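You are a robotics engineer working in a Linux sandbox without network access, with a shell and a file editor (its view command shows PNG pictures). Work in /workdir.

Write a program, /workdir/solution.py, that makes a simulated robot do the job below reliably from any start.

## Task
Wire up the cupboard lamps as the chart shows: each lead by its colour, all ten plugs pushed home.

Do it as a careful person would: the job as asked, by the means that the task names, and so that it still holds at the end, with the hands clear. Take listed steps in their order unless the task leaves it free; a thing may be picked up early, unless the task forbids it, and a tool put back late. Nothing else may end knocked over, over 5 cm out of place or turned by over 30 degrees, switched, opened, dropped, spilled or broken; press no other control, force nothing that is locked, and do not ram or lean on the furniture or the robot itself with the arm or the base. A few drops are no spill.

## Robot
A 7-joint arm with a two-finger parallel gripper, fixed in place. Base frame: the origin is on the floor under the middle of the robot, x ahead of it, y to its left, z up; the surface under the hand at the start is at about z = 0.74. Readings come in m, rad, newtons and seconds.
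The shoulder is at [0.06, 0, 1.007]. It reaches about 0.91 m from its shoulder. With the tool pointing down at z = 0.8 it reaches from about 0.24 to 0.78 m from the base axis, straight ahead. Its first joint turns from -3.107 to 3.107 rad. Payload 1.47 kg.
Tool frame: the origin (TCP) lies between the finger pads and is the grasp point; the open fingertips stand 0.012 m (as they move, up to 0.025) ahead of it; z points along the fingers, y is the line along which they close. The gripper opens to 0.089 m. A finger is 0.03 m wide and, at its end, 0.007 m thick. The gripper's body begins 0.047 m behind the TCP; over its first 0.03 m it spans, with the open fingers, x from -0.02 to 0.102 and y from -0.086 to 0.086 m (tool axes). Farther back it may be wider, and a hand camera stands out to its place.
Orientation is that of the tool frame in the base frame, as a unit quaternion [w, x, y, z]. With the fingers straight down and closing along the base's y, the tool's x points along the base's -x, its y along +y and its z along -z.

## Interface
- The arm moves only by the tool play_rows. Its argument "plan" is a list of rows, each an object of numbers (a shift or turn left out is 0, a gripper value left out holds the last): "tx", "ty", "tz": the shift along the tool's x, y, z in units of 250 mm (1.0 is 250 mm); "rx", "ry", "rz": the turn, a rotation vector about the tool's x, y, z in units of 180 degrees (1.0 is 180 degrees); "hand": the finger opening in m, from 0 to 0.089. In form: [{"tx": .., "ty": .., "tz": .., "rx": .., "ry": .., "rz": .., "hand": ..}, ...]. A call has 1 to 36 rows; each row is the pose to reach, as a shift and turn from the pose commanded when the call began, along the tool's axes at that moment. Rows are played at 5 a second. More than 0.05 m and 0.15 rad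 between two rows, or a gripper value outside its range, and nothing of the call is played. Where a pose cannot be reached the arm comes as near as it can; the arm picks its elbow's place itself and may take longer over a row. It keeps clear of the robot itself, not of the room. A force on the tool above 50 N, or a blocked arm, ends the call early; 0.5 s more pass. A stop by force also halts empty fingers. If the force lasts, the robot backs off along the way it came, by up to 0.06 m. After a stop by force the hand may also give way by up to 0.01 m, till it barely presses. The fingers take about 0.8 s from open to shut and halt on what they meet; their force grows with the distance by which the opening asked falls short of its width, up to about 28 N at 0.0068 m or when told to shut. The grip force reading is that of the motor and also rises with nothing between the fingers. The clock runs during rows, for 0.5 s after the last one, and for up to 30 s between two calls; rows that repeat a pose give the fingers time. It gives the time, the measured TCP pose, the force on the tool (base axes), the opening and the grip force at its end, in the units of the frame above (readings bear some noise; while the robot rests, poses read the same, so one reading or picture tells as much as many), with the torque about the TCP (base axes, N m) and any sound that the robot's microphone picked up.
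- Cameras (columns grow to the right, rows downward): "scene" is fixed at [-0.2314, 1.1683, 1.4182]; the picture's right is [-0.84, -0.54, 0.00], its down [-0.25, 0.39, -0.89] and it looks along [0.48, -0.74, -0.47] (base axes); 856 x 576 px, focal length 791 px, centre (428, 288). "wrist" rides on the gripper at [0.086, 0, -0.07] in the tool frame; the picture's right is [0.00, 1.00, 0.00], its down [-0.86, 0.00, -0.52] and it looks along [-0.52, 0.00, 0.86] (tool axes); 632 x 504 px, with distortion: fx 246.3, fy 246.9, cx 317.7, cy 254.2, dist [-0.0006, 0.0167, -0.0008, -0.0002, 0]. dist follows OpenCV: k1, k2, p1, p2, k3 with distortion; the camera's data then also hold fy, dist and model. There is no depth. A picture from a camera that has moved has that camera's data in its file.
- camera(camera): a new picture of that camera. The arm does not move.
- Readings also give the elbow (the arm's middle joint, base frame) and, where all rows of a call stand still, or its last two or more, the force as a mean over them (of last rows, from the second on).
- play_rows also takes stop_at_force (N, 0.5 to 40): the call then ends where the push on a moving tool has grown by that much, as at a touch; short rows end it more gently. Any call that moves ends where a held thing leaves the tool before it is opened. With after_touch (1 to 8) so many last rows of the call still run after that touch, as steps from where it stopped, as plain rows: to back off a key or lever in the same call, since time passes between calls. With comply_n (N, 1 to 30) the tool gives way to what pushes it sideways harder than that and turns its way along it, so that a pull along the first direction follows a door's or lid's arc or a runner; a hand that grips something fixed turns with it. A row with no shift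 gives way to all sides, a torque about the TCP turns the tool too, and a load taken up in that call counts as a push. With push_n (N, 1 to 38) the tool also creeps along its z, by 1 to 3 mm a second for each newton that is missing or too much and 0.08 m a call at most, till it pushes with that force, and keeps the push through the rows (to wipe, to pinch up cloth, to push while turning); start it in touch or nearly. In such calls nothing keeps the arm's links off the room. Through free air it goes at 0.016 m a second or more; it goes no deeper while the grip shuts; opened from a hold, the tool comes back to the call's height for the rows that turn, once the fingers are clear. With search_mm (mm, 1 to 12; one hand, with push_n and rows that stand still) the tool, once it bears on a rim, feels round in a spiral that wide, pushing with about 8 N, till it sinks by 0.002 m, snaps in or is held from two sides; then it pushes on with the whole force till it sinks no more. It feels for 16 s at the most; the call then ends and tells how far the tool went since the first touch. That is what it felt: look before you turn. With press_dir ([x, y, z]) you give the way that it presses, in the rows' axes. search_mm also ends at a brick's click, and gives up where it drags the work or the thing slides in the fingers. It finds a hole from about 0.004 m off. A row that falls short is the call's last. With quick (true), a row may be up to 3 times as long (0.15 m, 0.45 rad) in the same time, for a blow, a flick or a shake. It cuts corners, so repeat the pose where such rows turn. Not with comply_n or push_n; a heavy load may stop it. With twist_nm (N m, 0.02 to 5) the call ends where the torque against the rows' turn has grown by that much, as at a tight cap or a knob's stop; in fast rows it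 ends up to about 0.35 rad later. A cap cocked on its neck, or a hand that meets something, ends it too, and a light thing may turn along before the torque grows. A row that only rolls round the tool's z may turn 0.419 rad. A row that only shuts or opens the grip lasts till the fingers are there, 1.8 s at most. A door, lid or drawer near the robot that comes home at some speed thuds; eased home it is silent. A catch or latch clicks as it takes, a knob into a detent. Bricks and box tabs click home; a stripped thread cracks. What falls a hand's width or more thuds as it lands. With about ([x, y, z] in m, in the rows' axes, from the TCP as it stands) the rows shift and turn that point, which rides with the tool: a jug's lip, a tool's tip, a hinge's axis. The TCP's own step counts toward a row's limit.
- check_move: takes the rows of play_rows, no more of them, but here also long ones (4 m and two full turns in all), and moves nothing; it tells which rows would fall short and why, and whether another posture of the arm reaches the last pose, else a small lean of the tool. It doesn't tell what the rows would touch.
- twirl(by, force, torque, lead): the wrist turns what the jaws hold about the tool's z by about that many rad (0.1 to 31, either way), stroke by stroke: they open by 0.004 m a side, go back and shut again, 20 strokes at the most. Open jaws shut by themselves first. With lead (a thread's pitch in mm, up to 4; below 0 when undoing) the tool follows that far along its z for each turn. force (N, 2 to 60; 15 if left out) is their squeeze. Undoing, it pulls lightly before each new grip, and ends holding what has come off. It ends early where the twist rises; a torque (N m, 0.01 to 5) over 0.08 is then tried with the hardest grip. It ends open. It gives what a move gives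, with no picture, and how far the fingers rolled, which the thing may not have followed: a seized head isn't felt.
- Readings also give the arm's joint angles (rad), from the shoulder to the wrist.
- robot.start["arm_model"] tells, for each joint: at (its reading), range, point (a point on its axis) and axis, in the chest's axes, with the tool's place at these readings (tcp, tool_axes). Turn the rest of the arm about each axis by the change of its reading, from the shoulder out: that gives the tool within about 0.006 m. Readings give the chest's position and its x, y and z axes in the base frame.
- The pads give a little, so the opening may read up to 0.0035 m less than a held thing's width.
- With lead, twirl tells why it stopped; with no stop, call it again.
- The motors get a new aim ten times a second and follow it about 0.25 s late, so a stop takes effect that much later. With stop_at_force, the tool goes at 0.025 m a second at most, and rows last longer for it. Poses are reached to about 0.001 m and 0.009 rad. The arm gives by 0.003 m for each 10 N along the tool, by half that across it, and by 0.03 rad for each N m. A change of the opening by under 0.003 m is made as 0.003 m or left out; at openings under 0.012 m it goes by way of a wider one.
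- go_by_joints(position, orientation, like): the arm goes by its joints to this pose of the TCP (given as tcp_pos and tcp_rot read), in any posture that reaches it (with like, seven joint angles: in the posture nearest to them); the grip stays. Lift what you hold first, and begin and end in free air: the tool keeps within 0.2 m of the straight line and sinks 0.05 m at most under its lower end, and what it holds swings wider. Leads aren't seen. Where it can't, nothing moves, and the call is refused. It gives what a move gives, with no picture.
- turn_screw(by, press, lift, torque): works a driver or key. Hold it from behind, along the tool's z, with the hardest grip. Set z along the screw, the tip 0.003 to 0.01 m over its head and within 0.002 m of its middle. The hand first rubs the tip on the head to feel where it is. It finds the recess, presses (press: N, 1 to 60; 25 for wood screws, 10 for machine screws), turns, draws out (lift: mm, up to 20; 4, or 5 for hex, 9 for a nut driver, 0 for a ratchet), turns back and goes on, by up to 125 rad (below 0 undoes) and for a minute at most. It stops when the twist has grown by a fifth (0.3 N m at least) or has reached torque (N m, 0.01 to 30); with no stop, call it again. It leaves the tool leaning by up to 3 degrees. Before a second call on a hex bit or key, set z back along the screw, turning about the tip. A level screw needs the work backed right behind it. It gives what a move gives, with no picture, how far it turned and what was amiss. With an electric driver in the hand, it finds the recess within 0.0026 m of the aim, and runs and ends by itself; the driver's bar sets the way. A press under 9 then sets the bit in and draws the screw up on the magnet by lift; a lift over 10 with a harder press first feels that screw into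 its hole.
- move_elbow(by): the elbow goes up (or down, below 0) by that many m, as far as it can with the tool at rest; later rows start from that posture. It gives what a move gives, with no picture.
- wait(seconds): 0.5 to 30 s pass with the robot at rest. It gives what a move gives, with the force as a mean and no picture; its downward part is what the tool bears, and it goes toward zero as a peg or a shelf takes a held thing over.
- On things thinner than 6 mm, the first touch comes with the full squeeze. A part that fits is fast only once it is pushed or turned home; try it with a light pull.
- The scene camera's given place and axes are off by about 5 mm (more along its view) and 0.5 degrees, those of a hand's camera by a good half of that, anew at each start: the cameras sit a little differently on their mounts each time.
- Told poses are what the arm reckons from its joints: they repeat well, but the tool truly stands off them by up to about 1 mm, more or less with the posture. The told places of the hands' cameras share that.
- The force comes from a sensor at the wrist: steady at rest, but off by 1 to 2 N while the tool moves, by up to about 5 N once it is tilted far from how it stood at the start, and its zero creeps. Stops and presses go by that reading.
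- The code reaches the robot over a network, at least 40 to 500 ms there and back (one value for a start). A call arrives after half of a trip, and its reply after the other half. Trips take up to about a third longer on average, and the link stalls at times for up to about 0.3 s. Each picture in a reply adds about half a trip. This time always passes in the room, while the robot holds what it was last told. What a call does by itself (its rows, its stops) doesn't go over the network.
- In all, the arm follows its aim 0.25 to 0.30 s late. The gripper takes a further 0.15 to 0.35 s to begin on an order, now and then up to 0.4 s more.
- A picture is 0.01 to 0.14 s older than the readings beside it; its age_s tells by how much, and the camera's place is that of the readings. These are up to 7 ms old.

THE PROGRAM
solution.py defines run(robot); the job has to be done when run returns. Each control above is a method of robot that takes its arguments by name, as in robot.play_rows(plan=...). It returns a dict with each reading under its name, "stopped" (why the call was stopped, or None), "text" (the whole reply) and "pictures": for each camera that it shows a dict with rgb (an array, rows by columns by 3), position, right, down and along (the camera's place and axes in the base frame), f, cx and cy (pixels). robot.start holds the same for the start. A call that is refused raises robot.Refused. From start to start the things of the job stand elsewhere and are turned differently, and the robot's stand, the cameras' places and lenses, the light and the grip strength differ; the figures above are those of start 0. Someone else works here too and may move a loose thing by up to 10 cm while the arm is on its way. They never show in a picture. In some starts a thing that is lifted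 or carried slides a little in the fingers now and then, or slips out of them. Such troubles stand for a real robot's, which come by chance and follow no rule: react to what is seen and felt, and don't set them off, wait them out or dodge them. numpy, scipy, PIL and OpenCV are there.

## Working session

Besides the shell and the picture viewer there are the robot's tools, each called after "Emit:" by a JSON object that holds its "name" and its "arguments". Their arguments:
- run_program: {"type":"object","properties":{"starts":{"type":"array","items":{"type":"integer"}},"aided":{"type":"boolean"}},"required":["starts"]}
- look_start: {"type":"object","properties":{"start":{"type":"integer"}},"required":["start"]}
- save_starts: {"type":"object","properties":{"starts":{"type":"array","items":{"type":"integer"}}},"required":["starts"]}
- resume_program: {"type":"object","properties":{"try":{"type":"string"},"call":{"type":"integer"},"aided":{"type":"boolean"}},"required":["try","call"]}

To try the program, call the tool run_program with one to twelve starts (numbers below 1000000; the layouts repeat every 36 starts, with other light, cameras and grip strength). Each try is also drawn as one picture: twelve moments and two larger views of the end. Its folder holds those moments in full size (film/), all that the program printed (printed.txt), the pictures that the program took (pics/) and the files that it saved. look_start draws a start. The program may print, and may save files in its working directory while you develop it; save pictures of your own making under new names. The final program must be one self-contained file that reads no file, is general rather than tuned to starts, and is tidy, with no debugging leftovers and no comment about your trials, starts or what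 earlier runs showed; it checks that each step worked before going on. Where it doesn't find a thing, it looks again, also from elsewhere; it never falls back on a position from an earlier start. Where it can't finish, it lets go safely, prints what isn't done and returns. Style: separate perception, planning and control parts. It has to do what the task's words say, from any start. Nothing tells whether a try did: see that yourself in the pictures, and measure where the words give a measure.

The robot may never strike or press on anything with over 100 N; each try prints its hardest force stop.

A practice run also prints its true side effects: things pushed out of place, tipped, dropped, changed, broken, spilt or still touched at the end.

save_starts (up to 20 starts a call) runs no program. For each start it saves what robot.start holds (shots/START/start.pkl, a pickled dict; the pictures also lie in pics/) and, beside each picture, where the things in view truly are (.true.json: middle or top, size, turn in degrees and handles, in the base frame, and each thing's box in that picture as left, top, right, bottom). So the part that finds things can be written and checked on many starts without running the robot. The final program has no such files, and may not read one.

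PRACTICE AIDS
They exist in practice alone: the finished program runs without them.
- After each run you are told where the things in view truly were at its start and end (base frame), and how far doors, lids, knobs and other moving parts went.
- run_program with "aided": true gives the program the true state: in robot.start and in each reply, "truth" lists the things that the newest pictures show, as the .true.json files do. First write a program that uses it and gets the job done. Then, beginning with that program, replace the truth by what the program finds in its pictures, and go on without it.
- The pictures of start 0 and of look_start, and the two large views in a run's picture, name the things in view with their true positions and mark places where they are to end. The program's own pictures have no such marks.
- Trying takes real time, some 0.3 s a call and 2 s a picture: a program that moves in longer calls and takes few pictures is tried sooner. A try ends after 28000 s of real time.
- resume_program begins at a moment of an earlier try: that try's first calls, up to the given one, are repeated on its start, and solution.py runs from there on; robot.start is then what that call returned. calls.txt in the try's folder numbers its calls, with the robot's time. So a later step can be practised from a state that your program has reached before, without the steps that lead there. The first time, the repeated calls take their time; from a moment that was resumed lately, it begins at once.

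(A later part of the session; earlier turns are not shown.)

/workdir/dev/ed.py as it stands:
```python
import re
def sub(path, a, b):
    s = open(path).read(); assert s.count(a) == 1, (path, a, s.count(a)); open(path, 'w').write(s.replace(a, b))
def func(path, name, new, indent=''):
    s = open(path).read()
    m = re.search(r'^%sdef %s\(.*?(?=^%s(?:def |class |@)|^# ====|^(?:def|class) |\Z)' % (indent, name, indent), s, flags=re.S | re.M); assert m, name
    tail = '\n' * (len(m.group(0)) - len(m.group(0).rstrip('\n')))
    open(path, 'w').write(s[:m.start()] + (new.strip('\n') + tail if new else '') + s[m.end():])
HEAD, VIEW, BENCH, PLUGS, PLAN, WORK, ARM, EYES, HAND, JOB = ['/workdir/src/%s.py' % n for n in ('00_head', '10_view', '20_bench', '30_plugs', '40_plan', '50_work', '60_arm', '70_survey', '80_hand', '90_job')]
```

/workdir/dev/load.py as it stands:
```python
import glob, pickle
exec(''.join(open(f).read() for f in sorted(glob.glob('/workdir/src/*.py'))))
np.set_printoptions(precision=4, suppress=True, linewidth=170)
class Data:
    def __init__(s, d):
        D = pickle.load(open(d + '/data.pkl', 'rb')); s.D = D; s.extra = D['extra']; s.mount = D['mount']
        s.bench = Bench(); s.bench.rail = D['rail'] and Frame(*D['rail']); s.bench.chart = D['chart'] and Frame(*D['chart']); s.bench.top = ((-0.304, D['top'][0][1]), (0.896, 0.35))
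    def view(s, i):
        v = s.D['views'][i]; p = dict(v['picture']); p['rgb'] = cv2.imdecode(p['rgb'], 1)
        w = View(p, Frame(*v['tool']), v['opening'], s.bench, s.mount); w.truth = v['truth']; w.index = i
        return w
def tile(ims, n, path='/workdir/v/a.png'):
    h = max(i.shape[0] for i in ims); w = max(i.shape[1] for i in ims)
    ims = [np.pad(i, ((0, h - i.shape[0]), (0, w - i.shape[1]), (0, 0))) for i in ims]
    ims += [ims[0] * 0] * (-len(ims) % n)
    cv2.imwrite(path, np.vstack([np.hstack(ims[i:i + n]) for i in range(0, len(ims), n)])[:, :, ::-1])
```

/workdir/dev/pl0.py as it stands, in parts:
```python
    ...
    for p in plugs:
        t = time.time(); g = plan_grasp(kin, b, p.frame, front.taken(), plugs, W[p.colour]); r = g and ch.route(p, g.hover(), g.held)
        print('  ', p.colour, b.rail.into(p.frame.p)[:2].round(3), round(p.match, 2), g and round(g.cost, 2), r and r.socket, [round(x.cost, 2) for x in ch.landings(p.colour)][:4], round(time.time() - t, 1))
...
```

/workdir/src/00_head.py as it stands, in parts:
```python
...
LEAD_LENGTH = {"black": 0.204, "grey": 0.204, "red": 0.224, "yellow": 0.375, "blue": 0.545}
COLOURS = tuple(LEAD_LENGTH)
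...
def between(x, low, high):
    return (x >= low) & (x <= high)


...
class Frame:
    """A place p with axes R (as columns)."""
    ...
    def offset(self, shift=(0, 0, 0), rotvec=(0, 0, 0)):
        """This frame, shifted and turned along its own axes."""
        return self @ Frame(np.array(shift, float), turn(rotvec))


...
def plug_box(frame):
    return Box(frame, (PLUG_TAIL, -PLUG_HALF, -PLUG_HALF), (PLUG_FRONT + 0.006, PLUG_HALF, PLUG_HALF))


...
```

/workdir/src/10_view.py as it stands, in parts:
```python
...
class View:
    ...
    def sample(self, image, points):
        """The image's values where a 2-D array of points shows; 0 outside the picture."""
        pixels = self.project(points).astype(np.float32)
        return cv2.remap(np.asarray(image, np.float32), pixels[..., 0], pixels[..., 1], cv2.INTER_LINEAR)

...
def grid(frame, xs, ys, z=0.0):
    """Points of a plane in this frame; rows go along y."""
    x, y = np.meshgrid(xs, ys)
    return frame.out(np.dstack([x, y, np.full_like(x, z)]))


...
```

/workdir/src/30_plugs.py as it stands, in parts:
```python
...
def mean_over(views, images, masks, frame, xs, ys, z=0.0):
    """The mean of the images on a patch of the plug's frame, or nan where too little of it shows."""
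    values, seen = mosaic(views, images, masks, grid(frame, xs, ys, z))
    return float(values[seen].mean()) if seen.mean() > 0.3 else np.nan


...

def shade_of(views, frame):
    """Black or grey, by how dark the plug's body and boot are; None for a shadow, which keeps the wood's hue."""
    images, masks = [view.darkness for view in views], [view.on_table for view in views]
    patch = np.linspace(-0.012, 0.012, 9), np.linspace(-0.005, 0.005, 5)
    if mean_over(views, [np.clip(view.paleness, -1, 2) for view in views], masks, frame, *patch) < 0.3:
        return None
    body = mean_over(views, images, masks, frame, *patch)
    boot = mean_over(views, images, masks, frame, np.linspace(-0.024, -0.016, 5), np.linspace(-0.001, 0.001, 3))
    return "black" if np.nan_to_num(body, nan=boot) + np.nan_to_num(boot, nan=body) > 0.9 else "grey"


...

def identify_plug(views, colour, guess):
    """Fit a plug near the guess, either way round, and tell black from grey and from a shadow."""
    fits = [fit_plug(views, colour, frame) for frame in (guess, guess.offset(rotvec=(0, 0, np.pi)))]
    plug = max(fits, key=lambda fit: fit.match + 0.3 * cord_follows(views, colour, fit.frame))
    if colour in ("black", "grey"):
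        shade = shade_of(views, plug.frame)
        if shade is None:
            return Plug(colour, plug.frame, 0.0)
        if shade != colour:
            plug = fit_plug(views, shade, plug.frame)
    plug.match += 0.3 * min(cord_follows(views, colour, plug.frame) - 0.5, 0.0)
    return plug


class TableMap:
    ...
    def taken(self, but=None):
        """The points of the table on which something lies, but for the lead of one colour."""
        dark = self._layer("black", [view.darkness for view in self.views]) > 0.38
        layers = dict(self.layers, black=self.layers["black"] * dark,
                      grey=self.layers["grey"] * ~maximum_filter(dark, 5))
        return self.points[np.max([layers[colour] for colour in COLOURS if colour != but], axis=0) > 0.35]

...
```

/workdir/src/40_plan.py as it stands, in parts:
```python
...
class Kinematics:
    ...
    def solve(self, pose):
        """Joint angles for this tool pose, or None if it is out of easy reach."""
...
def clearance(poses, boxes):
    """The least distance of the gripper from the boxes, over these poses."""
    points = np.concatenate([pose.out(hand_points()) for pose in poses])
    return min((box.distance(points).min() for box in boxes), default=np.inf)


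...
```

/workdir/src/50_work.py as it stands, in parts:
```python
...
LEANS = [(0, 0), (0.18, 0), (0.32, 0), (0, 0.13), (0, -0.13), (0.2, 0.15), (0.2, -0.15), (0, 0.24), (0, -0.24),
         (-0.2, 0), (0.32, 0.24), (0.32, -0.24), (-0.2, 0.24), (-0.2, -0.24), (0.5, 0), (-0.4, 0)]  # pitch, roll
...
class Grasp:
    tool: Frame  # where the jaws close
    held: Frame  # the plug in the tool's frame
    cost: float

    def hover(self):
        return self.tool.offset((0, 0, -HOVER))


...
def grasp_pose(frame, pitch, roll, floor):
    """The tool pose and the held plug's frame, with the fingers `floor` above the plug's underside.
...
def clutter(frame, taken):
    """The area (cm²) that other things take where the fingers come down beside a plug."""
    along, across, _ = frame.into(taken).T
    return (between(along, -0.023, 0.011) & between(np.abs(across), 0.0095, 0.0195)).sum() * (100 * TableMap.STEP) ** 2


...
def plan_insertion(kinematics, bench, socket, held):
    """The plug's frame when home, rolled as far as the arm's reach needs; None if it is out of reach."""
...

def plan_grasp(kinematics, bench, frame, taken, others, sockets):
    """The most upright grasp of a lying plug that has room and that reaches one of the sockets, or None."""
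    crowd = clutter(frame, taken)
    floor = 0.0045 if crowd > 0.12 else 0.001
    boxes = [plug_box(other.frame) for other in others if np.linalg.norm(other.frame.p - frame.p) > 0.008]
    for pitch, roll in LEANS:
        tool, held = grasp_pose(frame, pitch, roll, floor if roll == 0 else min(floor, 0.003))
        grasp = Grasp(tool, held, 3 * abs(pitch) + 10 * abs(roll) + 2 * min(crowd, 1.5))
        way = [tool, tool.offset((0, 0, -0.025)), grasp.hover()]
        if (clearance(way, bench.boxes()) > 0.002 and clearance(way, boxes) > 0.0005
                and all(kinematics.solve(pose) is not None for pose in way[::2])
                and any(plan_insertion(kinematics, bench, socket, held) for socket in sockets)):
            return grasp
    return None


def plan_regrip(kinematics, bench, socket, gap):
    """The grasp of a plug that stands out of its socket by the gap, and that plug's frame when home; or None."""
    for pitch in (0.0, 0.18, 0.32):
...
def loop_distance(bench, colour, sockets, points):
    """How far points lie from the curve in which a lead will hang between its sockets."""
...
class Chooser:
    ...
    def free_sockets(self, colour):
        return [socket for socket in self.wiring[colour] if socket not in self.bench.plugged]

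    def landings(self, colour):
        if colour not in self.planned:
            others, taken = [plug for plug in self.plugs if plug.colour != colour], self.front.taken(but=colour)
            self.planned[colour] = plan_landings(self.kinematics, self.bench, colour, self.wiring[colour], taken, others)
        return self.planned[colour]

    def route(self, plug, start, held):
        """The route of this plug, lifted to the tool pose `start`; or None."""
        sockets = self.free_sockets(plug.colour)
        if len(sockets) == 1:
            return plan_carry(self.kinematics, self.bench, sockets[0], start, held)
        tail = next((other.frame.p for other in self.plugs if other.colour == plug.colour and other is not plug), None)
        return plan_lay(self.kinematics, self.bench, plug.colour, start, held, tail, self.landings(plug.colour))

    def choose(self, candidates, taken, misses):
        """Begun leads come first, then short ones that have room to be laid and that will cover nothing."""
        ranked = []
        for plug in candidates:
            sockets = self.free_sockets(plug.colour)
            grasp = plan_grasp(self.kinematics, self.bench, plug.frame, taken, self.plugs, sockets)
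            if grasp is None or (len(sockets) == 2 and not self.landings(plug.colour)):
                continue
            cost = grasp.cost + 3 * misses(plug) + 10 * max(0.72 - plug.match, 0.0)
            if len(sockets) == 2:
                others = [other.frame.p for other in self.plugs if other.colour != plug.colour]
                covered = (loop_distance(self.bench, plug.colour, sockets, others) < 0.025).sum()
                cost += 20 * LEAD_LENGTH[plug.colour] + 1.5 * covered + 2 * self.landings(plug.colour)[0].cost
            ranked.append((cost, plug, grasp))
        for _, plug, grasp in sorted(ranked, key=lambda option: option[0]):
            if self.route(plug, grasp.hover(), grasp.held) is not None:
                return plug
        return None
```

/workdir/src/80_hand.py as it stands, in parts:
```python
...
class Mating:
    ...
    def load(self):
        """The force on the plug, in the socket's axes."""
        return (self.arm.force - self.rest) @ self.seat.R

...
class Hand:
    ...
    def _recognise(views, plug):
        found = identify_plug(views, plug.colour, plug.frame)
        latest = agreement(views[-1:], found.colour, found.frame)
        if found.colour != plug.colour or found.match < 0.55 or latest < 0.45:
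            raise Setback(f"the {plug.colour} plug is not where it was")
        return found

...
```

View /workdir/v/a.png

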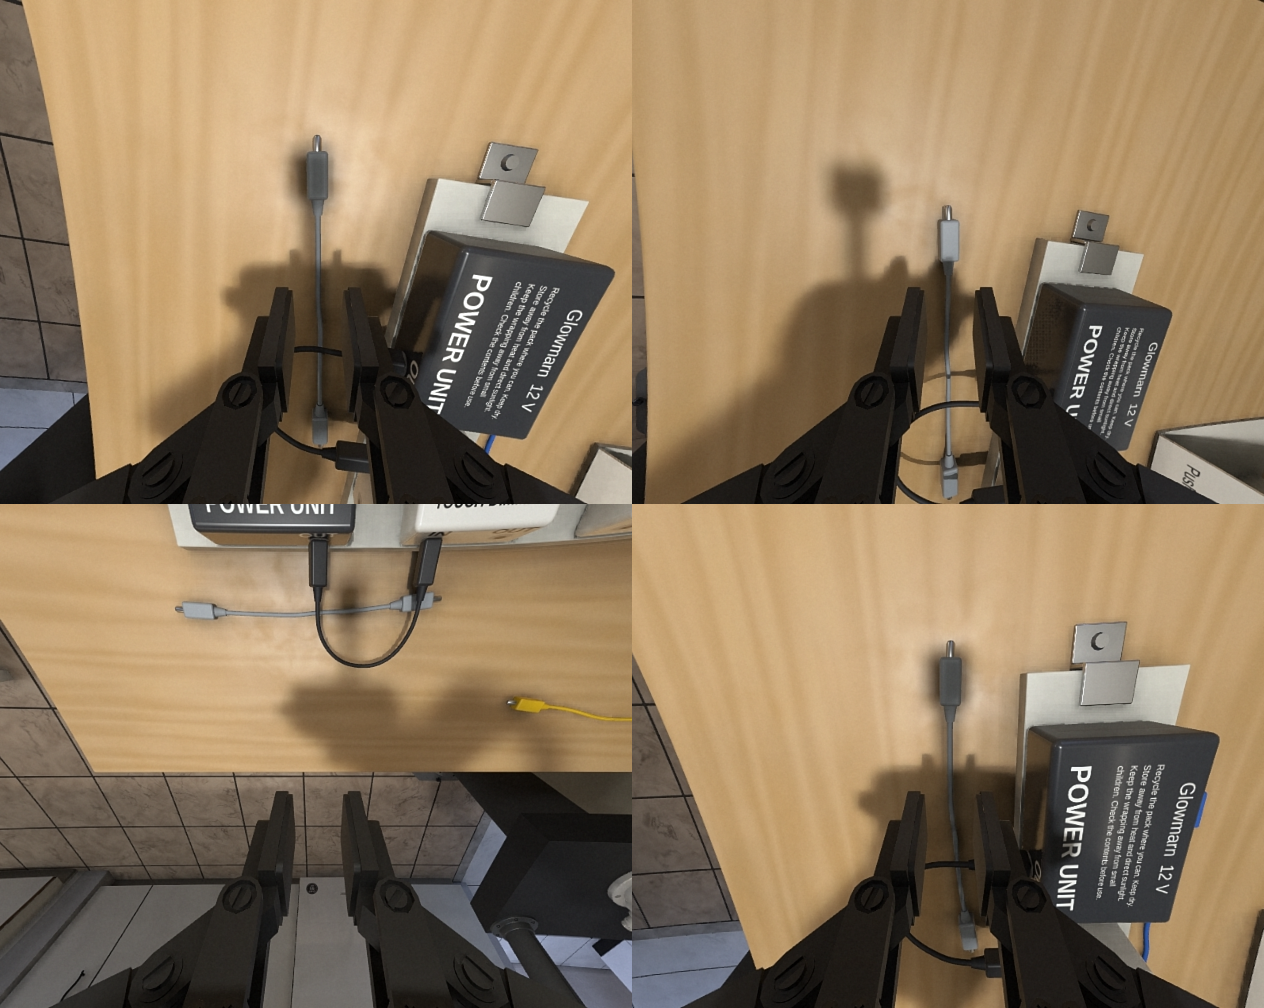

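```bash
cd /workdir && cat > dev/sh0.py <<'E'
exec(open('dev/load.py').read())
import re,sys,os
FR=r'F\((\[[^\]]*\]) ypr(\[[^\]]*\])\)'
def fr(p,a): return Frame(np.array(eval(p)),Rotation.from_euler('ZYX',eval(a),degrees=True).as_matrix())
def obs(run):
    """(kind, view indices, colour, frame) for the black and grey plugs"""
    out=[]; recent=[]; near=[]
    for l in open(run+'/log.txt'):
        m=re.match(r'  #\d+ view (\d+)',l)
        if m: recent.append(int(m.group(1)))
        if l.startswith(('> step','! step','> read_chart')): recent=[]
        if l.startswith('> find_plugs') and len(recent)<7:
            for c,p,a,mm in re.findall(r'(black|grey) '+FR+r' m([0-9.]+)',l): out.append(('map',recent[:4],c,fr(p,a),float(mm)))
        m=re.match(r'> _recognise  -> (black|grey) '+FR,l)
        if m: out.append(('near',recent[-1:],m.group(1),fr(m.group(2),m.group(3)),1))
        m=re.match(r'! approach (black|grey) '+FR+'.*not where',l)
        if m: out.append(('fail',recent[-1:],m.group(1),fr(m.group(2),m.group(3)),1))
    return out
E
cat > dev/sh1.py <<'E'
exec(open('dev/sh0.py').read())
rows=[]
for run in sys.argv[1:]:
    D=Data(run); cache={}
    for kind,idx,c,f,m in obs(run):
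        for i in idx:
            if i not in cache: cache={k:v for k,v in cache.items() if k>i-5}; cache[i]=D.view(i)
        vs=sorted([cache[i] for i in idx],key=lambda v:np.linalg.norm(v.camera.p-f.p))[:3]
        images, masks = [v.darkness for v in vs], [v.on_table for v in vs]
        body=mean_over(vs,images,masks,f,np.linspace(-0.012,0.012,9),np.linspace(-0.005,0.005,5))
        boot=mean_over(vs,images,masks,f,np.linspace(-0.024,-0.016,5),np.linspace(-0.001,0.001,3))
        v=vs[0]; P=grid(f,np.arange(-0.06,0.03,0.0005),np.arange(-0.025,0.0251,0.0005),-0.001)
        rows.append(dict(run=run[5:],kind=kind,i=v.index,c=c,m=m,body=body,boot=boot,rgb=v.sample(v.rgb,P).astype(np.uint8),wood=v.sample(v.wood,P).astype(np.float16),mask=v.sample(v.on_table,P)>0.99,dark=v.sample(v.darkness,P).astype(np.float16)))
pickle.dump(rows,open('dev/shade.pkl','wb'))
for c in ('black','grey'):
  for kind in ('map','near','fail'):
    r=np.array([x['body']+x['boot'] for x in rows if x['c']==c and x['kind']==kind])
    if len(r): print(c,kind,len(r),np.nanpercentile(r,[0,1,5,50,95,99,100]).round(2))
E
time python3 dev/sh1.py runs/014_* runs/015_* runs/034_* runs/035_* runs/036_* runs/037_*
python3 - <<'E'
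import glob,re,collections
C=collections.Counter()
for f in sorted(glob.glob('/workdir/runs/01[45]_*/log.txt')+glob.glob('/workdir/runs/03[4-7]_*/log.txt')):
    cur=None
    for l in open(f):
        m=re.match(r'> approach (\w+).*G\(F\(.*ypr(\[[^\]]*\])\) c',l)
        if m:
            y,p,r=eval(m.group(2)); cur=[(round(-p),round(180-abs(r))),'ok']
        if cur and l.startswith('> enter') and 'False' in l: cur[1]='miss'
        if cur and l.startswith('! step'): cur[1]=l.split('SETBACK')[1].strip()[:30]
        if cur and l.startswith(('> step','! step')): C[tuple(cur)]+=1; cur=None
for k in sorted(C): print(k,C[k])
E
```

```text
((-11, 14), 'ok') 1
((0, 0), 'miss') 10
((0, 0), 'no way was found to lay the le') 13
((0, 0), 'ok') 342
((0, 0), 'the lead could not be moved on') 7
((0, 7), 'miss') 1
((0, 7), 'ok') 6
((0, 14), 'ok') 2
((10, 0), 'ok') 4
((11, 9), 'ok') 1
((18, 0), 'ok') 3
((18, 14), 'ok') 1
((18, 14), 'the fingers did not close on t') 3Traceback (most recent call last):
  File "/workdir/dev/sh1.py", line 4, in <module>
    D=Data(run); cache={}
  File "<string>", line 6, in __init__
FileNotFoundError: [Errno 2] No such file or directory: 'runs/015_start11/data.pkl'

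real	0m28.380s
user	0m27.622s
sys	0m1.004s
```

```bash
cd /workdir && time python3 dev/sh1.py $(for r in runs/014_* runs/015_* runs/034_* runs/035_* runs/036_* runs/037_*; do [ -f $r/data.pkl ] && echo $r; done); grep -l "ypr\[[-0-9.]*, -18.0, -\?166.0\]) c" runs/01[45]_*/log.txt runs/03[4-7]_*/log.txt
```

```text
black map 410 [0.95 1.06 1.18 1.57 1.9  1.97 2.01]
black near 170 [0.98 1.03 1.09 1.62 2.11 2.35 2.39]
black fail 3 [0.73 0.74 0.78 1.16 1.4  1.42 1.43]
grey map 376 [0.09 0.09 0.11 0.17 0.51 0.56 0.79]
grey near 156 [0.02 0.02 0.04 0.13 0.67 0.79 0.85]
grey fail 8 [0.91 0.91 0.92 0.94 0.95 0.96 0.96]
runs/014_start2/log.txt
runs/035_start239/log.txt
runs/037_start275/log.txt
real	1m17.204s
user	1m15.591s
sys	0m1.929s
```

```bash
cd /workdir && cat > dev/sh2.py <<'E'
exec(open('dev/load.py').read())
R=pickle.load(open('dev/shade.pkl','rb'))
for x in R: x['s']=np.nan_to_num(x['body'],nan=x['boot'])+np.nan_to_num(x['boot'],nan=x['body'])
B=sorted([x for x in R if x['c']=='black'],key=lambda x:x['s'])[:18]
G=sorted([x for x in R if x['c']=='grey'],key=lambda x:-x['s'])
G=G[:2]+G[8:24]
ims=[]
for x in B+G:
    im=x['rgb'].copy(); cv2.putText(im,'%s %s %s %.2f'%(x['c'][0],x['kind'][0],x['run'].split('start')[1],x['s']),(2,12),0,0.45,(0,255,0),1); ims.append(im)
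tile(ims,6)
E
python3 dev/sh2.py
```

```text
(no output)
```

View /workdir/v/a.png

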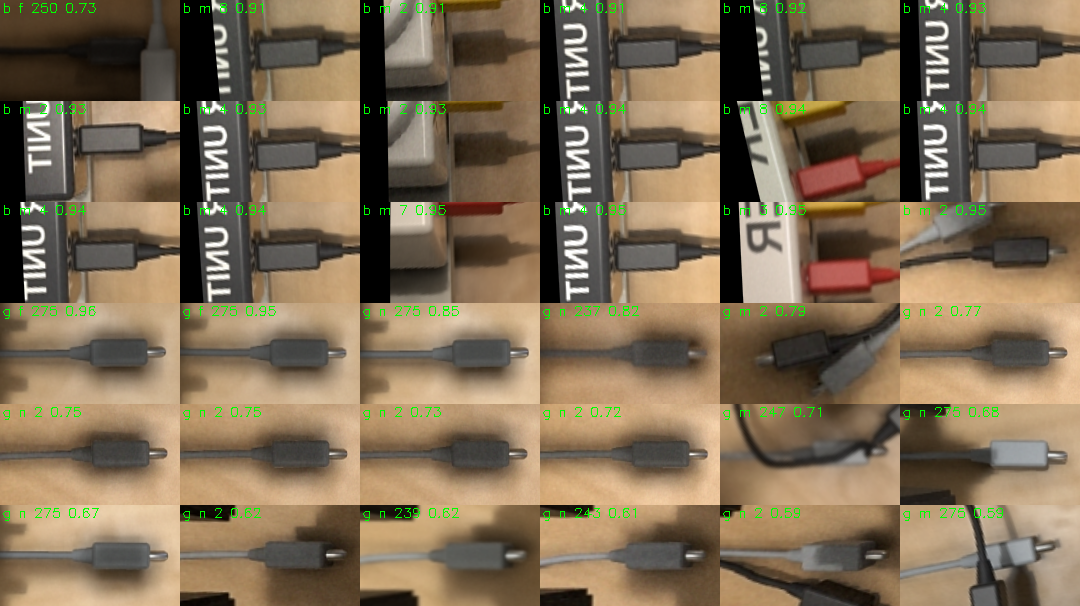

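```bash
cd /workdir && cat > dev/sh3.py <<'E'
exec(open('dev/load.py').read())
R=pickle.load(open('dev/shade.pkl','rb'))
R=[x for x in R if not (x['run'][:3]<'030' and x['kind']=='map' and x['mask'][45:56,100:140].mean()<0.95) and (x['m']>0.6)]
X=np.arange(-0.06,0.03,0.0005); Y=np.arange(-0.025,0.0251,0.0005)
def patch(a,x0,x1,y0,y1): return a[np.ix_(between(Y,y0,y1),between(X,x0,x1))]
def feats(x):
    f={}
    f['old']=np.nan_to_num(x['body'],nan=x['boot'])+np.nan_to_num(x['boot'],nan=x['body'])
    for ch,name in ((1,'g'),(2,'b')):
      for off in (6,1):
        L=np.log(x['rgb'][...,ch].astype(np.float32)+off)
        def contrast(x0,x1,h,a,b,how):
            c=patch(L,x0,x1,-h,h).mean(0); l=patch(L,x0,x1,a,b).mean(0); r=patch(L,x0,x1,-b,-a).mean(0)
            return np.median(how(l,r)-c)
        for hn,how in (('max',np.maximum),('mean',lambda a,b:(a+b)/2)):
            f[f'boot {name}{off} {hn}']=contrast(-0.023,-0.016,0.001,0.006,0.008,how)
            f[f'body {name}{off} {hn}']=contrast(-0.012,0.012,0.005,0.009,0.011,how)
            f[f'cord {name}{off} {hn}']=contrast(-0.036,-0.016,0.001,0.0055,0.008,how)
            f[f'sum {name}{off} {hn}']=f[f'boot {name}{off} {hn}']+f[f'body {name}{off} {hn}']
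    return f
F=[feats(x) for x in R]
isb=np.array([x['c']=='black' for x in R])
for k in F[0]:
    v=np.array([f[k] for f in F]); print('%16s'%k,'black',np.percentile(v[isb],[0,1,3,50]).round(2),'grey',np.percentile(v[~isb],[50,97,99,100]).round(2))
k=sys.argv[1] if len((sys:=__import__('sys')).argv)>1 else 'boot g1 max'
v=np.array([f[k] for f in F]); o=np.argsort(v)
ims=[]
for i in [i for i in o if isb[i]][:12]+[i for i in o[::-1] if not isb[i]][:12]:
    x=R[i]; im=x['rgb'].copy(); cv2.putText(im,'%s %s %s %.2f'%(x['c'][0],x['kind'][0],x['run'].split('start')[1],v[i]),(2,12),0,0.45,(0,255,0),1); ims.append(im)
tile(ims,6)
E
python3 dev/sh3.py
```

```text
             old black [0.73 0.99 1.07 1.57] grey [0.17 0.68 0.93 0.96]
     boot g6 max black [0.   0.05 0.14 0.97] grey [0.   0.4  0.48 0.83]
     body g6 max black [0.29 0.33 0.36 0.62] grey [-0.08  0.39  0.54  0.73]
     cord g6 max black [0.   0.01 0.06 0.96] grey [0.05 0.37 0.47 0.7 ]
      sum g6 max black [0.56 0.82 1.01 1.53] grey [-0.08  0.8   0.91  1.18]
    boot g6 mean black [-0.24 -0.01  0.05  0.9 ] grey [-0.08  0.24  0.37  0.42]
    body g6 mean black [-0.06  0.02  0.09  0.52] grey [-0.18  0.23  0.29  0.46]
    cord g6 mean black [-0.33 -0.29 -0.01  0.89] grey [-0.    0.22  0.36  0.4 ]
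     sum g6 mean black [0.43 0.57 0.74 1.38] grey [-0.27  0.3   0.64  0.84]
     boot g1 max black [0.   0.05 0.15 1.07] grey [0.   0.42 0.51 0.87]
     body g1 max black [0.3  0.35 0.37 0.69] grey [-0.08  0.41  0.56  0.77]
     cord g1 max black [0.   0.01 0.07 1.05] grey [0.05 0.39 0.49 0.74]
      sum g1 max black [0.61 0.88 1.1  1.68] grey [-0.09  0.83  0.95  1.24]
    boot g1 mean black [-0.25 -0.01  0.06  1.  ] grey [-0.09  0.26  0.38  0.45]
    body g1 mean black [-0.07  0.02  0.09  0.57] grey [-0.19  0.25  0.31  0.49]
    cord g1 mean black [-0.34 -0.3  -0.01  0.96] grey [-0.    0.23  0.38  0.42]
     sum g1 mean black [0.47 0.61 0.8  1.51] grey [-0.28  0.3   0.67  0.89]
     boot b6 max black [-0.02  0.05  0.14  0.74] grey [-0.25  0.25  0.32  0.59]
     body b6 max black [-0.06  0.07  0.12  0.37] grey [-0.31  0.21  0.37  0.56]
     cord b6 max black [0.   0.01 0.06 0.81] grey [-0.18  0.17  0.28  0.45]
      sum b6 max black [0.11 0.35 0.47 1.1 ] grey [-0.59  0.37  0.57  0.83]
    boot b6 mean black [-0.23 -0.04  0.02  0.64] grey [-0.36  0.04  0.19  0.24]
    body b6 mean black [-0.32 -0.23 -0.15  0.27] grey [-0.42  0.04  0.09  0.28]
    cord b6 mean black [-0.37 -0.34 -0.02  0.73] grey [-0.24  0.08  0.15  0.21]
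     sum b6 mean black [-0.2   0.19  0.29  0.9 ] grey [-0.79 -0.09  0.27  0.46]
     boot b1 max black [-0.02  0.05  0.15  0.81] grey [-0.26  0.26  0.34  0.63]
     body b1 max black [-0.07  0.08  0.13  0.4 ] grey [-0.32  0.22  0.39  0.59]
     cord b1 max black [0.   0.02 0.06 0.9 ] grey [-0.19  0.18  0.29  0.48]
      sum b1 max black [0.12 0.41 0.57 1.2 ] grey [-0.61  0.39  0.6   0.88]
    boot b1 mean black [-0.25 -0.07  0.02  0.73] grey [-0.38  0.04  0.2   0.25]
    body b1 mean black [-0.35 -0.25 -0.17  0.3 ] grey [-0.44  0.04  0.1   0.29]
    cord b1 mean black [-0.39 -0.36 -0.03  0.82] grey [-0.26  0.09  0.15  0.23]
     sum b1 mean black [-0.33  0.2   0.34  1.01] grey [-0.82 -0.09  0.28  0.49]
```

View /workdir/v/a.png

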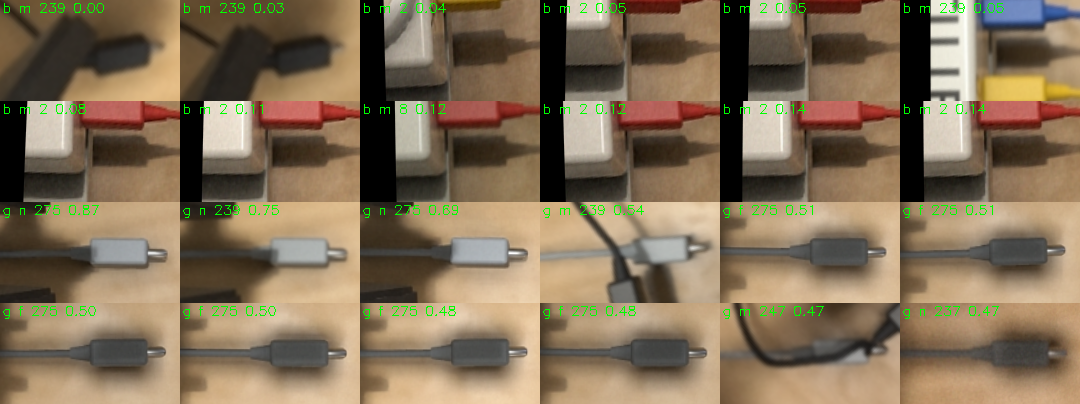

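```bash
cd /workdir && sed -i 's/^X=np.arange/R=[x for x in R if not (x["kind"]=="map" and x["mask"][20:80,40:170].mean()<0.9)]\nX=np.arange/' dev/sh3.py && python3 dev/sh3.py "cord g6 mean" | grep -E "old|mean"
```

```text
             old black [0.73 1.03 1.09 1.58] grey [0.17 0.68 0.93 0.96]
    boot g6 mean black [0.33 0.42 0.47 0.92] grey [-0.08  0.24  0.37  0.42]
    body g6 mean black [-0.06  0.02  0.09  0.52] grey [-0.18  0.24  0.29  0.46]
    cord g6 mean black [0.34 0.42 0.56 0.91] grey [-0.    0.22  0.36  0.4 ]
     sum g6 mean black [0.51 0.79 0.89 1.4 ] grey [-0.27  0.33  0.64  0.84]
    boot g1 mean black [0.4  0.45 0.52 1.  ] grey [-0.09  0.26  0.38  0.45]
    body g1 mean black [-0.07  0.02  0.09  0.56] grey [-0.19  0.25  0.31  0.49]
    cord g1 mean black [0.36 0.44 0.63 0.99] grey [-0.    0.23  0.38  0.42]
     sum g1 mean black [0.6  0.87 0.99 1.53] grey [-0.28  0.34  0.67  0.89]
    boot b6 mean black [-0.04  0.16  0.19  0.67] grey [-0.36  0.04  0.19  0.24]
    body b6 mean black [-0.32 -0.23 -0.16  0.26] grey [-0.41  0.04  0.09  0.28]
    cord b6 mean black [0.04 0.29 0.35 0.75] grey [-0.24  0.08  0.15  0.21]
     sum b6 mean black [-0.2   0.19  0.29  0.89] grey [-0.78 -0.06  0.27  0.46]
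    boot b1 mean black [-0.08  0.18  0.23  0.75] grey [-0.38  0.04  0.2   0.25]
    body b1 mean black [-0.35 -0.26 -0.2   0.28] grey [-0.44  0.04  0.1   0.29]
    cord b1 mean black [0.07 0.35 0.42 0.84] grey [-0.26  0.09  0.15  0.23]
     sum b1 mean black [-0.33  0.19  0.34  1.01] grey [-0.82 -0.06  0.29  0.49]
```

View /workdir/v/a.png

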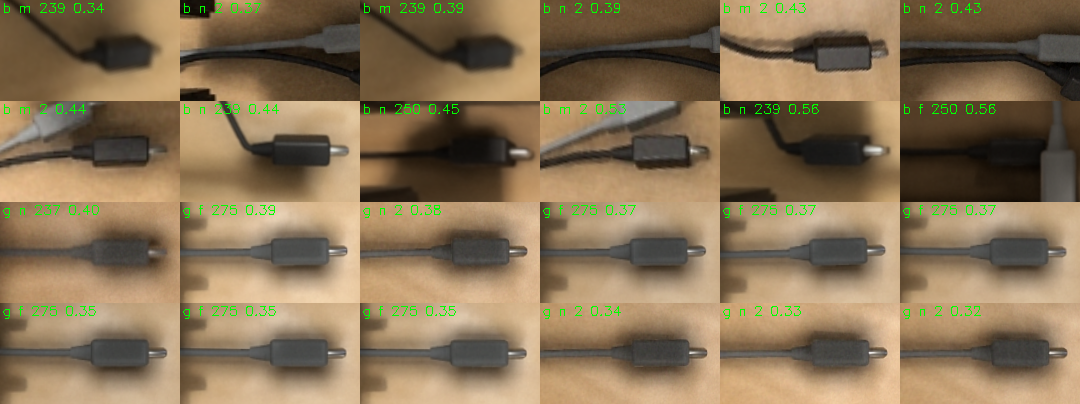

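```bash
cd /workdir && python3 dev/lg.py 037_start247 224 266 | cut -c1-190 | grep -v plan_land; grep -n "view" runs/037_start247/log.txt | sed -n 10,60p | tr -s ' \n' ' '
```

```text
  #224 go_b 0  t 339.6 [.4026,-.139,.96] ypr [-.1,0,.1] F [0,.1,.1] w .0218 q [-.4,-.3,0,2.4,0,1.1,-.4] 
  #225 view 45
> check_sockets  -> {'splitter C': 0,'sink lamp': np.float64(.0001567127015054367),'dimmer IN': 0,'power unit OUT': np.float64(.00012652627791936828)}
> plan_lay grey -> R(splitter IN [F([.4682,.4786,.8726] ypr[39,0,180]),F([.4467,.3885,.9836] ypr[-60,0,180])] [F([.4113,.3886,.9836] ypr[-60,0,180]),F([.4113,.3886,.95] ypr[-60,0,180]),F([.4
  #226 go_b 0  t 345.0 [.4061,.4288,.8648] ypr [39.5,-0,.1] F [-.1,.2,.2] w .0218 q [.9,.4,0,1.9,-0,.9,.2] 
  #227 play 3  t 346.5 [.4061,.4279,.8477] ypr [39.5,.1,0] F [-.1,.1,.3] w .0218 q [.9,.4,0,1.9,-0,.9,.2] 
  #228 view 46
> _recognise  -> grey F([.4734,.4832,.7479] ypr[40,-1,2]) m.80
  #229 play 5  t 348.8 [.469,.4795,.8262] ypr [40,.3,-0] F [-.1,.2,.2] w .0218 q [.8,.7,0,1.5,-0,1,.2] 
  #230 view 47
> _recognise  -> grey F([.4735,.4831,.7476] ypr[40,-1,0]) m.87
> approach grey F([.4728,.4824,.748] ypr[39,-0,2]) m.79 -> G(F([.4689,.4793,.7707] ypr[40,0,180]) c3.0)
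  #231 play 3  t 350.7 [.4691,.4791,.7954] ypr [40,0,0] F [-.1,.1,.2] w .0218 q [.8,.7,0,1.5,-0,.9,.2] 
  #232 play 10 {5} t 353.4 [.4691,.4791,.7709] ypr [40,0,0] F [-.1,.1,.3] w .0218 q [.8,.8,0,1.5,-0,.9,.2] 
  #233 play 1  t 354.7 [.4687,.4792,.771] ypr [40,0,0] F [-1,.1,.4] w .0129 q [.8,.8,0,1.5,-0,.9,.2] 
  #234 play 4 {12.0} t 357.8 [.4693,.479,.8263] ypr [40,0,0] F [-.9,-.2,-1.4] w .0129 q [.8,.7,0,1.5,-0,1,.2] 
  #235 view 48
> plan_lay grey -> R(splitter IN [F([.469,.4792,.8758] ypr[40,0,180]),F([.4473,.3888,.9873] ypr[-60,0,180])] [F([.4114,.3885,.9873] ypr[-60,0,180]),F([.4114,.3885,.9537] ypr[-60,0,180]),F([.
  #236 play 4 {12.0} t 360.1 [.4683,.4791,.837] ypr [40.3,.4,.2] F [-.1,-.4,-7.4] w .0129 q [.8,.7,0,1.5,-0,1,.2] ["stopped in row 2: force (line)"]
! step  SETBACK the lead could not be moved on
  #237 play 2 {12.0} t 361.6 [.469,.48,.8276] ypr [39.8,-.1,-0] F [-.4,.1,.6] w .0129 q [.8,.7,0,1.5,-0,1,.2] 
  #238 play 2 {12.0} t 362.7 [.4693,.4789,.8277] ypr [39.8,-.1,-0] F [-.2,.2,.5] w .0129 q [.8,.7,0,1.5,-0,1,.2] 
  #239 play 13 {4} t 366.0 [.469,.4791,.7711] ypr [39.9,.1,0] F [0,.1,.5] w .0129 q [.8,.8,0,1.5,-0,.9,.2] 
  #240 play 1  t 367.6 [.4688,.4788,.7708] ypr [39.9,.1,0] F [-.2,.2,.2] w .0218 q [.8,.8,0,1.5,-0,.9,.2] 
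  #241 play 5  t 369.3 [.4688,.4789,.8256] ypr [39.9,.1,0] F [-.2,.1,0] w .0218 q [.8,.7,0,1.5,-0,1,.2] 
> put_down F([.4689,.4793,.7707] ypr[40,0,180]) -> None
  #242 play 8  t 371.6 [.4027,.4909,.9601] ypr [.2,-.1,.2] F [.1,0,0] w .0218 q [1,.4,-0,1.5,0,1.2,.9] 
  #243 view 49
  #244 go_b 0  t 373.9 [.4033,.2617,.9599] ypr [.2,0,0] F [.1,.1,.4] w .0218 q [.6,-.1,0,2.2,0,1.1,.6] 
  #245 view 50
  #246 go_b 0  t 375.9 [.4033,.0307,.9602] ypr [.1,.1,0] F [.1,.1,.4] w .0218 q [.1,-.4,-0,2.5,-0,1.1,.1] 
  #247 view 51
  #248 go_b 0  t 378.6 [.4031,-.1982,.96] ypr [.1,0,0] F [.1,.1,.2] w .0218 q [-.5,-.2,-0,2.3,-0,1.1,-.5] 
  #249 view 52
> check_sockets  -> {'splitter C': 0,'sink lamp': 0,'dimmer IN': np.float64(.0003847817594996924),'power unit OUT': np.float64(.0005323311863370462)}
> plan_lay grey -> R(splitter IN [F([.3214,.3562,.874] ypr[-135,0,-173]),F([.4069,.3516,.9859] ypr[-63,0,180])] [F([.4175,.3919,.9859] ypr[-63,0,180]),F([.4175,.3919,.9523] ypr[-63,0,180]),F
  #250 go_b 0  t 387.4 [.3643,.4211,.8651] ypr [-117.1,.1,.3] F [.1,.2,.1] w .0218 q [.9,.3,0,2,-0,.9,3] 
  #251 play 3  t 388.7 [.3635,.421,.8475] ypr [-117.1,-0,.3] F [-.1,-.1,.2] w .0218 q [.9,.3,0,2,-0,.8,3] 
  #252 view 53
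> _recognise  -> grey F([.3245,.3443,.7477] ypr[-134,-1,1]) m.94
  #253 play 2  t 390.4 [.3647,.4213,.8653] ypr [-117.4,-.1,.1] F [0,.1,.1] w .0218 q [.9,.3,0,2,-0,.9,3] 
  #254 go_b 0  t 397.8 [.3219,.3555,.865] ypr [-134,-0,7.3] F [0,.1,.3] w .0218 q [.8,.1,.2,2.3,-.2,.8,-2.8] 
  #255 play 4  t 399.4 [.3214,.3553,.824] ypr [-134,-0,7.3] F [0,0,.3] w .0218 q [.8,.2,.2,2.3,-.2,.7,-2.8] 
  #256 view 54
> _recognise  -> grey F([.3244,.3445,.747] ypr[-135,-1,0]) m.93
> approach grey F([.3242,.345,.7478] ypr[-135,-1,1]) m.75 -> G(F([.3266,.3508,.7687] ypr[-135,0,-173]) c1.3)
  #257 play 3  t 401.3 [.324,.353,.7936] ypr [-134.4,0,7.3] F [0,0,.3] w .0218 q [.8,.2,.2,2.3,-.3,.6,-2.7] 
  #258 play 10 {5} t 404.0 [.3267,.3502,.7689] ypr [-134.4,0,7.3] F [.1,.1,.4] w .0218 q [.8,.3,.2,2.3,-.3,.6,-2.7] 
  #259 play 1  t 405.5 [.3268,.3503,.7693] ypr [-134.4,.1,7.2] F [.1,.2,1.2] w .0137 q [.8,.3,.2,2.3,-.3,.6,-2.7] 
  #260 play 4 {12.0} t 408.6 [.3215,.356,.8228] ypr [-134.4,.1,7.2] F [.1,.2,0] w .0137 q [.8,.2,.2,2.3,-.2,.7,-2.8] 
  #261 view 55
> plan_lay grey -> R(splitter IN [F([.3215,.3558,.8732] ypr[-134,0,-173]),F([.4071,.3511,.986] ypr[-63,0,180])] [F([.4177,.3917,.986] ypr[-63,0,180]),F([.4177,.3917,.9524] ypr[-63,0,180]),F(
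  #262 play 4 {12.0} t 412.0 [.3218,.3555,.8736] ypr [-134.5,.1,7.2] F [.2,0,.1] w .0137 q [.8,.1,.2,2.3,-.2,.9,-2.8] 
  #263 play 28 {12.0} t 418.3 [.3686,.3529,.9356] ypr [67,.4,3.1] F [-.2,-.1,-.1] w .0137 q [.7,0,.1,2.1,.1,1,-.4] 
  #264 play 24 {12.0} t 423.8 [.4071,.3514,.9865] ypr [-62.9,-.3,.2] F [0,0,-.2] w .0133 q [.7,.1,.1,1.9,-0,1.2,1.9] 
  #265 play 5  t 425.6 [.4173,.3922,.9859] ypr [-62.8,-.3,.2] F [-.1,0,-.1] w .0133 q [.8,.2,-0,1.8,-0,1.2,1.9] 
  #266 play 4  t 427.1 [.4179,.3912,.9521] ypr [-63.1,-.1,.1] F [0,.2,0] w .0133 q [.8,.2,-0,1.8,0,1.1,1.9] 
30: #30 view 9 33: #32 view 10 35: #34 view 11 37: #36 view 12 39: #38 view 13 49: #41 view 14 52: #43 view 15 59: #48 view 16 67: #55 view 17 111: #79 view 18 113: #81 view 19 115: #83 view 20 117: #85 view 21 125: #88 view 22 128: #90 view 23 135: #95 view 24 138: #98 view 25 184: #123 view 26 186: #125 view 27 188: #127 view 28 190: #129 view 29 199: #132 view 30 202: #134 view 31 209: #139 view 32 217: #146 view 33 262: #170 view 34 264: #172 view 35 266: #174 view 36 268: #176 view 37 275: #179 view 38 278: #181 view 39 285: #186 view 40 288: #189 view 41 345: #219 view 42 347: #221 view 43 349: #223 view 44 351: #225 view 45 359: #228 view 46 362: #230 view 47 369: #235 view 48 380: #243 view 49 382: #245 view 50 384: #247 view 51 386: #249 view 52 394: #252 view 53 399: #256 view 54 406: #261 view 55 414: #268 view 56 462: #294 view 57 464: #296 view 58 466: #298 view 59 
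```

```bash
cd /workdir && cat > dev/t1.py <<'E'
exec(open('dev/load.py').read())
D=Data('runs/037_start247'); b=D.bench
def top(i):
    v=D.view(i); im=v.sample(v.rgb,grid(b.rail,np.arange(-0.08,0.26,0.0008),np.arange(0.03,-0.22,-0.0008),0.015)).astype(np.uint8).copy(); cv2.putText(im,str(i),(5,20),0,0.6,(0,255,0),2); return im
tile([top(i) for i in (10,34,42,46,49,57)],3)
E
python3 dev/t1.py
```

```text
(no output)
```

View /workdir/v/a.png

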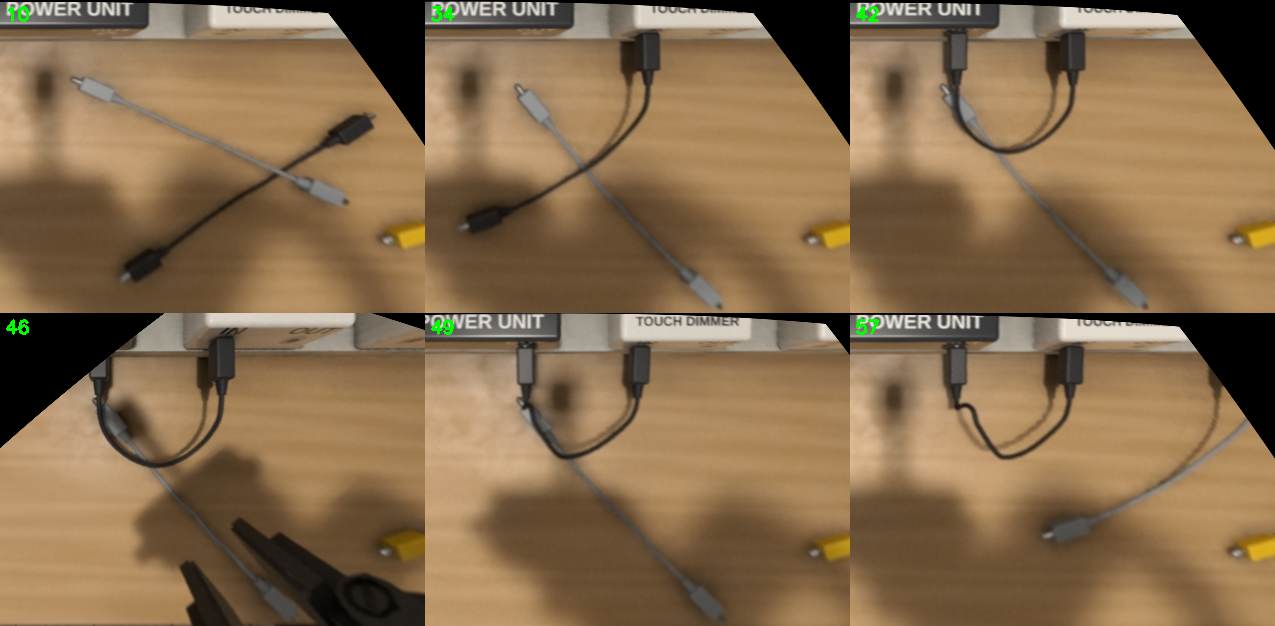

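```bash
cd /workdir && cat > dev/e1.py <<'E'
exec(open('/workdir/dev/ed.py').read())
sub(PLUGS,'''def shade_of(views, frame):
    """Black or grey, by how dark the plug's body and boot are; None for a shadow, which keeps the wood's hue."""''','''def shade_of(views, frame, limit):
    """Black or grey, by how dark the plug's body and boot are; None for a shadow, which keeps the wood's hue."""''')
sub(PLUGS,"np.nan_to_num(boot, nan=body) > 0.9 else","np.nan_to_num(boot, nan=body) > limit else")
sub(PLUGS,'''def identify_plug(views, colour, guess):
    """Fit a plug near the guess, either way round, and tell black from grey and from a shadow."""''','''def identify_plug(views, colour, guess, trust=0.0):
    """Fit a plug near the guess, either way round, and tell black from grey and from a shadow.

    `trust` favours the given colour: from close by, the hand's own shadow darkens a grey plug and dulls a black one.
    """''')
sub(PLUGS,"shade = shade_of(views, plug.frame)","shade = shade_of(views, plug.frame, 0.9 + (trust if colour == \"grey\" else -trust))")
sub(HAND,"found = identify_plug(views, plug.colour, plug.frame)","found = identify_plug(views, plug.colour, plug.frame, trust=0.3)")
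sub(WORK,'''    held: Frame  # the plug in the tool's frame
    cost: float
''','''    held: Frame  # the plug in the tool's frame
    cost: float  # of its lean
''')
func(WORK,'plan_grasp','''
def plan_grasp(kinematics, bench, frame, taken, others, sockets):
    """The most upright grasp of a lying plug that has room and that reaches one of the sockets, or None.

    The fingers stop above any cord that lies beside the plug, unless their lean would leave them too little of it.
    """
    floor = 0.0045 if clutter(frame, taken) > 0.12 else 0.0
    boxes = [plug_box(other.frame) for other in others if np.linalg.norm(other.frame.p - frame.p) > 0.008]
    for pitch, roll in LEANS:
        tool, held = grasp_pose(frame, pitch, roll, max(floor - 0.006 * abs(pitch) - 0.012 * abs(roll), 0.001))
        grasp = Grasp(tool, held, 3 * abs(pitch) + 10 * abs(roll))
        way = [tool, tool.offset((0, 0, -0.025)), grasp.hover()]
        if (clearance(way, bench.boxes()) > 0.002 and clearance(way, boxes) > 0.0005
                and all(kinematics.solve(pose) is not None for pose in way[::2])
                and any(plan_insertion(kinematics, bench, socket, held) for socket in sockets)):
            return grasp
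    return None
''')
s=open(WORK).read(); i=s.index('    def choose(self, candidates')
s=s[:i]+'''    def covered(self, colour, plugs):
        """How many of these plugs lie under the curve in which a lead hangs when it is done."""
        places = [plug.frame.p for plug in plugs if plug.colour != colour]
        return (loop_distance(self.bench, colour, self.wiring[colour], places) < 0.025).sum()

    def choose(self, candidates, taken, misses):
        """Begun leads come first, then short ones that have room to be laid and that will cover nothing.

        Of a lead's two plugs, the one that lies more open and that allows the more upright grasp is taken.
        """
        grasps = [(plug, plan_grasp(self.kinematics, self.bench, plug.frame, taken, self.plugs, self.free_sockets(plug.colour)))
                  for plug in candidates]
        grasps = [(plug, grasp) for plug, grasp in grasps if grasp is not None]
        ranked = []
        for plug, grasp in grasps:
            cost = (grasp.cost - min(other.cost for mate, other in grasps if mate.colour == plug.colour)
                    + 2 * min(clutter(plug.frame, taken), 1.5) + 3 * misses(plug) + 10 * max(0.72 - plug.match, 0.0)
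                    + 8 * sum(self.covered(colour, [plug]) for colour in COLOURS if not self.free_sockets(colour)))
            if len(self.free_sockets(plug.colour)) == 2:
                if not self.landings(plug.colour):
                    continue
                cost += (20 * LEAD_LENGTH[plug.colour] + 3 * self.covered(plug.colour, self.plugs)
                         + 2 * self.landings(plug.colour)[0].cost)
            ranked.append((cost, plug, grasp))
        for _, plug, grasp in sorted(ranked, key=lambda option: option[0]):
            if self.route(plug, grasp.hover(), grasp.held) is not None:
                return plug
        return None
'''
open(WORK,'w').write(s)
E
python3 dev/e1.py; cat dev/pl0.py | head -40; ls shots | head -50 | tr '\n' ' '
```

```text
exec(open('/workdir/dev/load.py').read())
import sys, time
W = {'black': ['power unit OUT', 'dimmer IN'], 'grey': ['dimmer OUT', 'splitter IN'], 'red': ['splitter C', 'sink lamp'], 'yellow': ['splitter B', 'rack lamp'], 'blue': ['splitter A', 'coffee lamp']}
for run, fi, bi in (('014_start7', 10, 81), ('014_start2', 10, None), ('014_start6', 10, None)):
    d = Data('/workdir/runs/' + run); b = d.bench; s = int(run.split('start')[1])
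    kin = Kinematics(pickle.load(open(f'/workdir/shots/{s}/start.pkl', 'rb'))); t = time.time()
    (l, f), (r, bk) = b.top
    front = TableMap([d.view(fi + k) for k in range(4)], b.rail, (l, r), (f, 0.1), PLUG_HALF)
    plugs = find_plugs(front, Counter(COLOURS * 2))
    if bi: plugs += find_plugs(TableMap([d.view(bi + k) for k in range(4)], b.rail, (l, r), (0, bk), PLUG_HALF), Counter(blue=2))
    print(run, round(time.time() - t, 1)); ch = Chooser(kin, b, W, front, plugs)
    for p in plugs:
        t = time.time(); g = plan_grasp(kin, b, p.frame, front.taken(), plugs, W[p.colour]); r = g and ch.route(p, g.hover(), g.held)
        print('  ', p.colour, b.rail.into(p.frame.p)[:2].round(3), round(p.match, 2), g and round(g.cost, 2), r and r.socket, [round(x.cost, 2) for x in ch.landings(p.colour)][:4], round(time.time() - t, 1))
    print(ch.choose(plugs, front.taken(), lambda p: 0).colour)
0 1 10 100 104 11 113 12 13 132 14 140 15 16 17 18 19 2 20 21 22 23 24 25 26 27 28 29 3 30 31 32 33 34 35 36 4 41 43 45 46 48 5 50 51 52 53 54 55 56 
```

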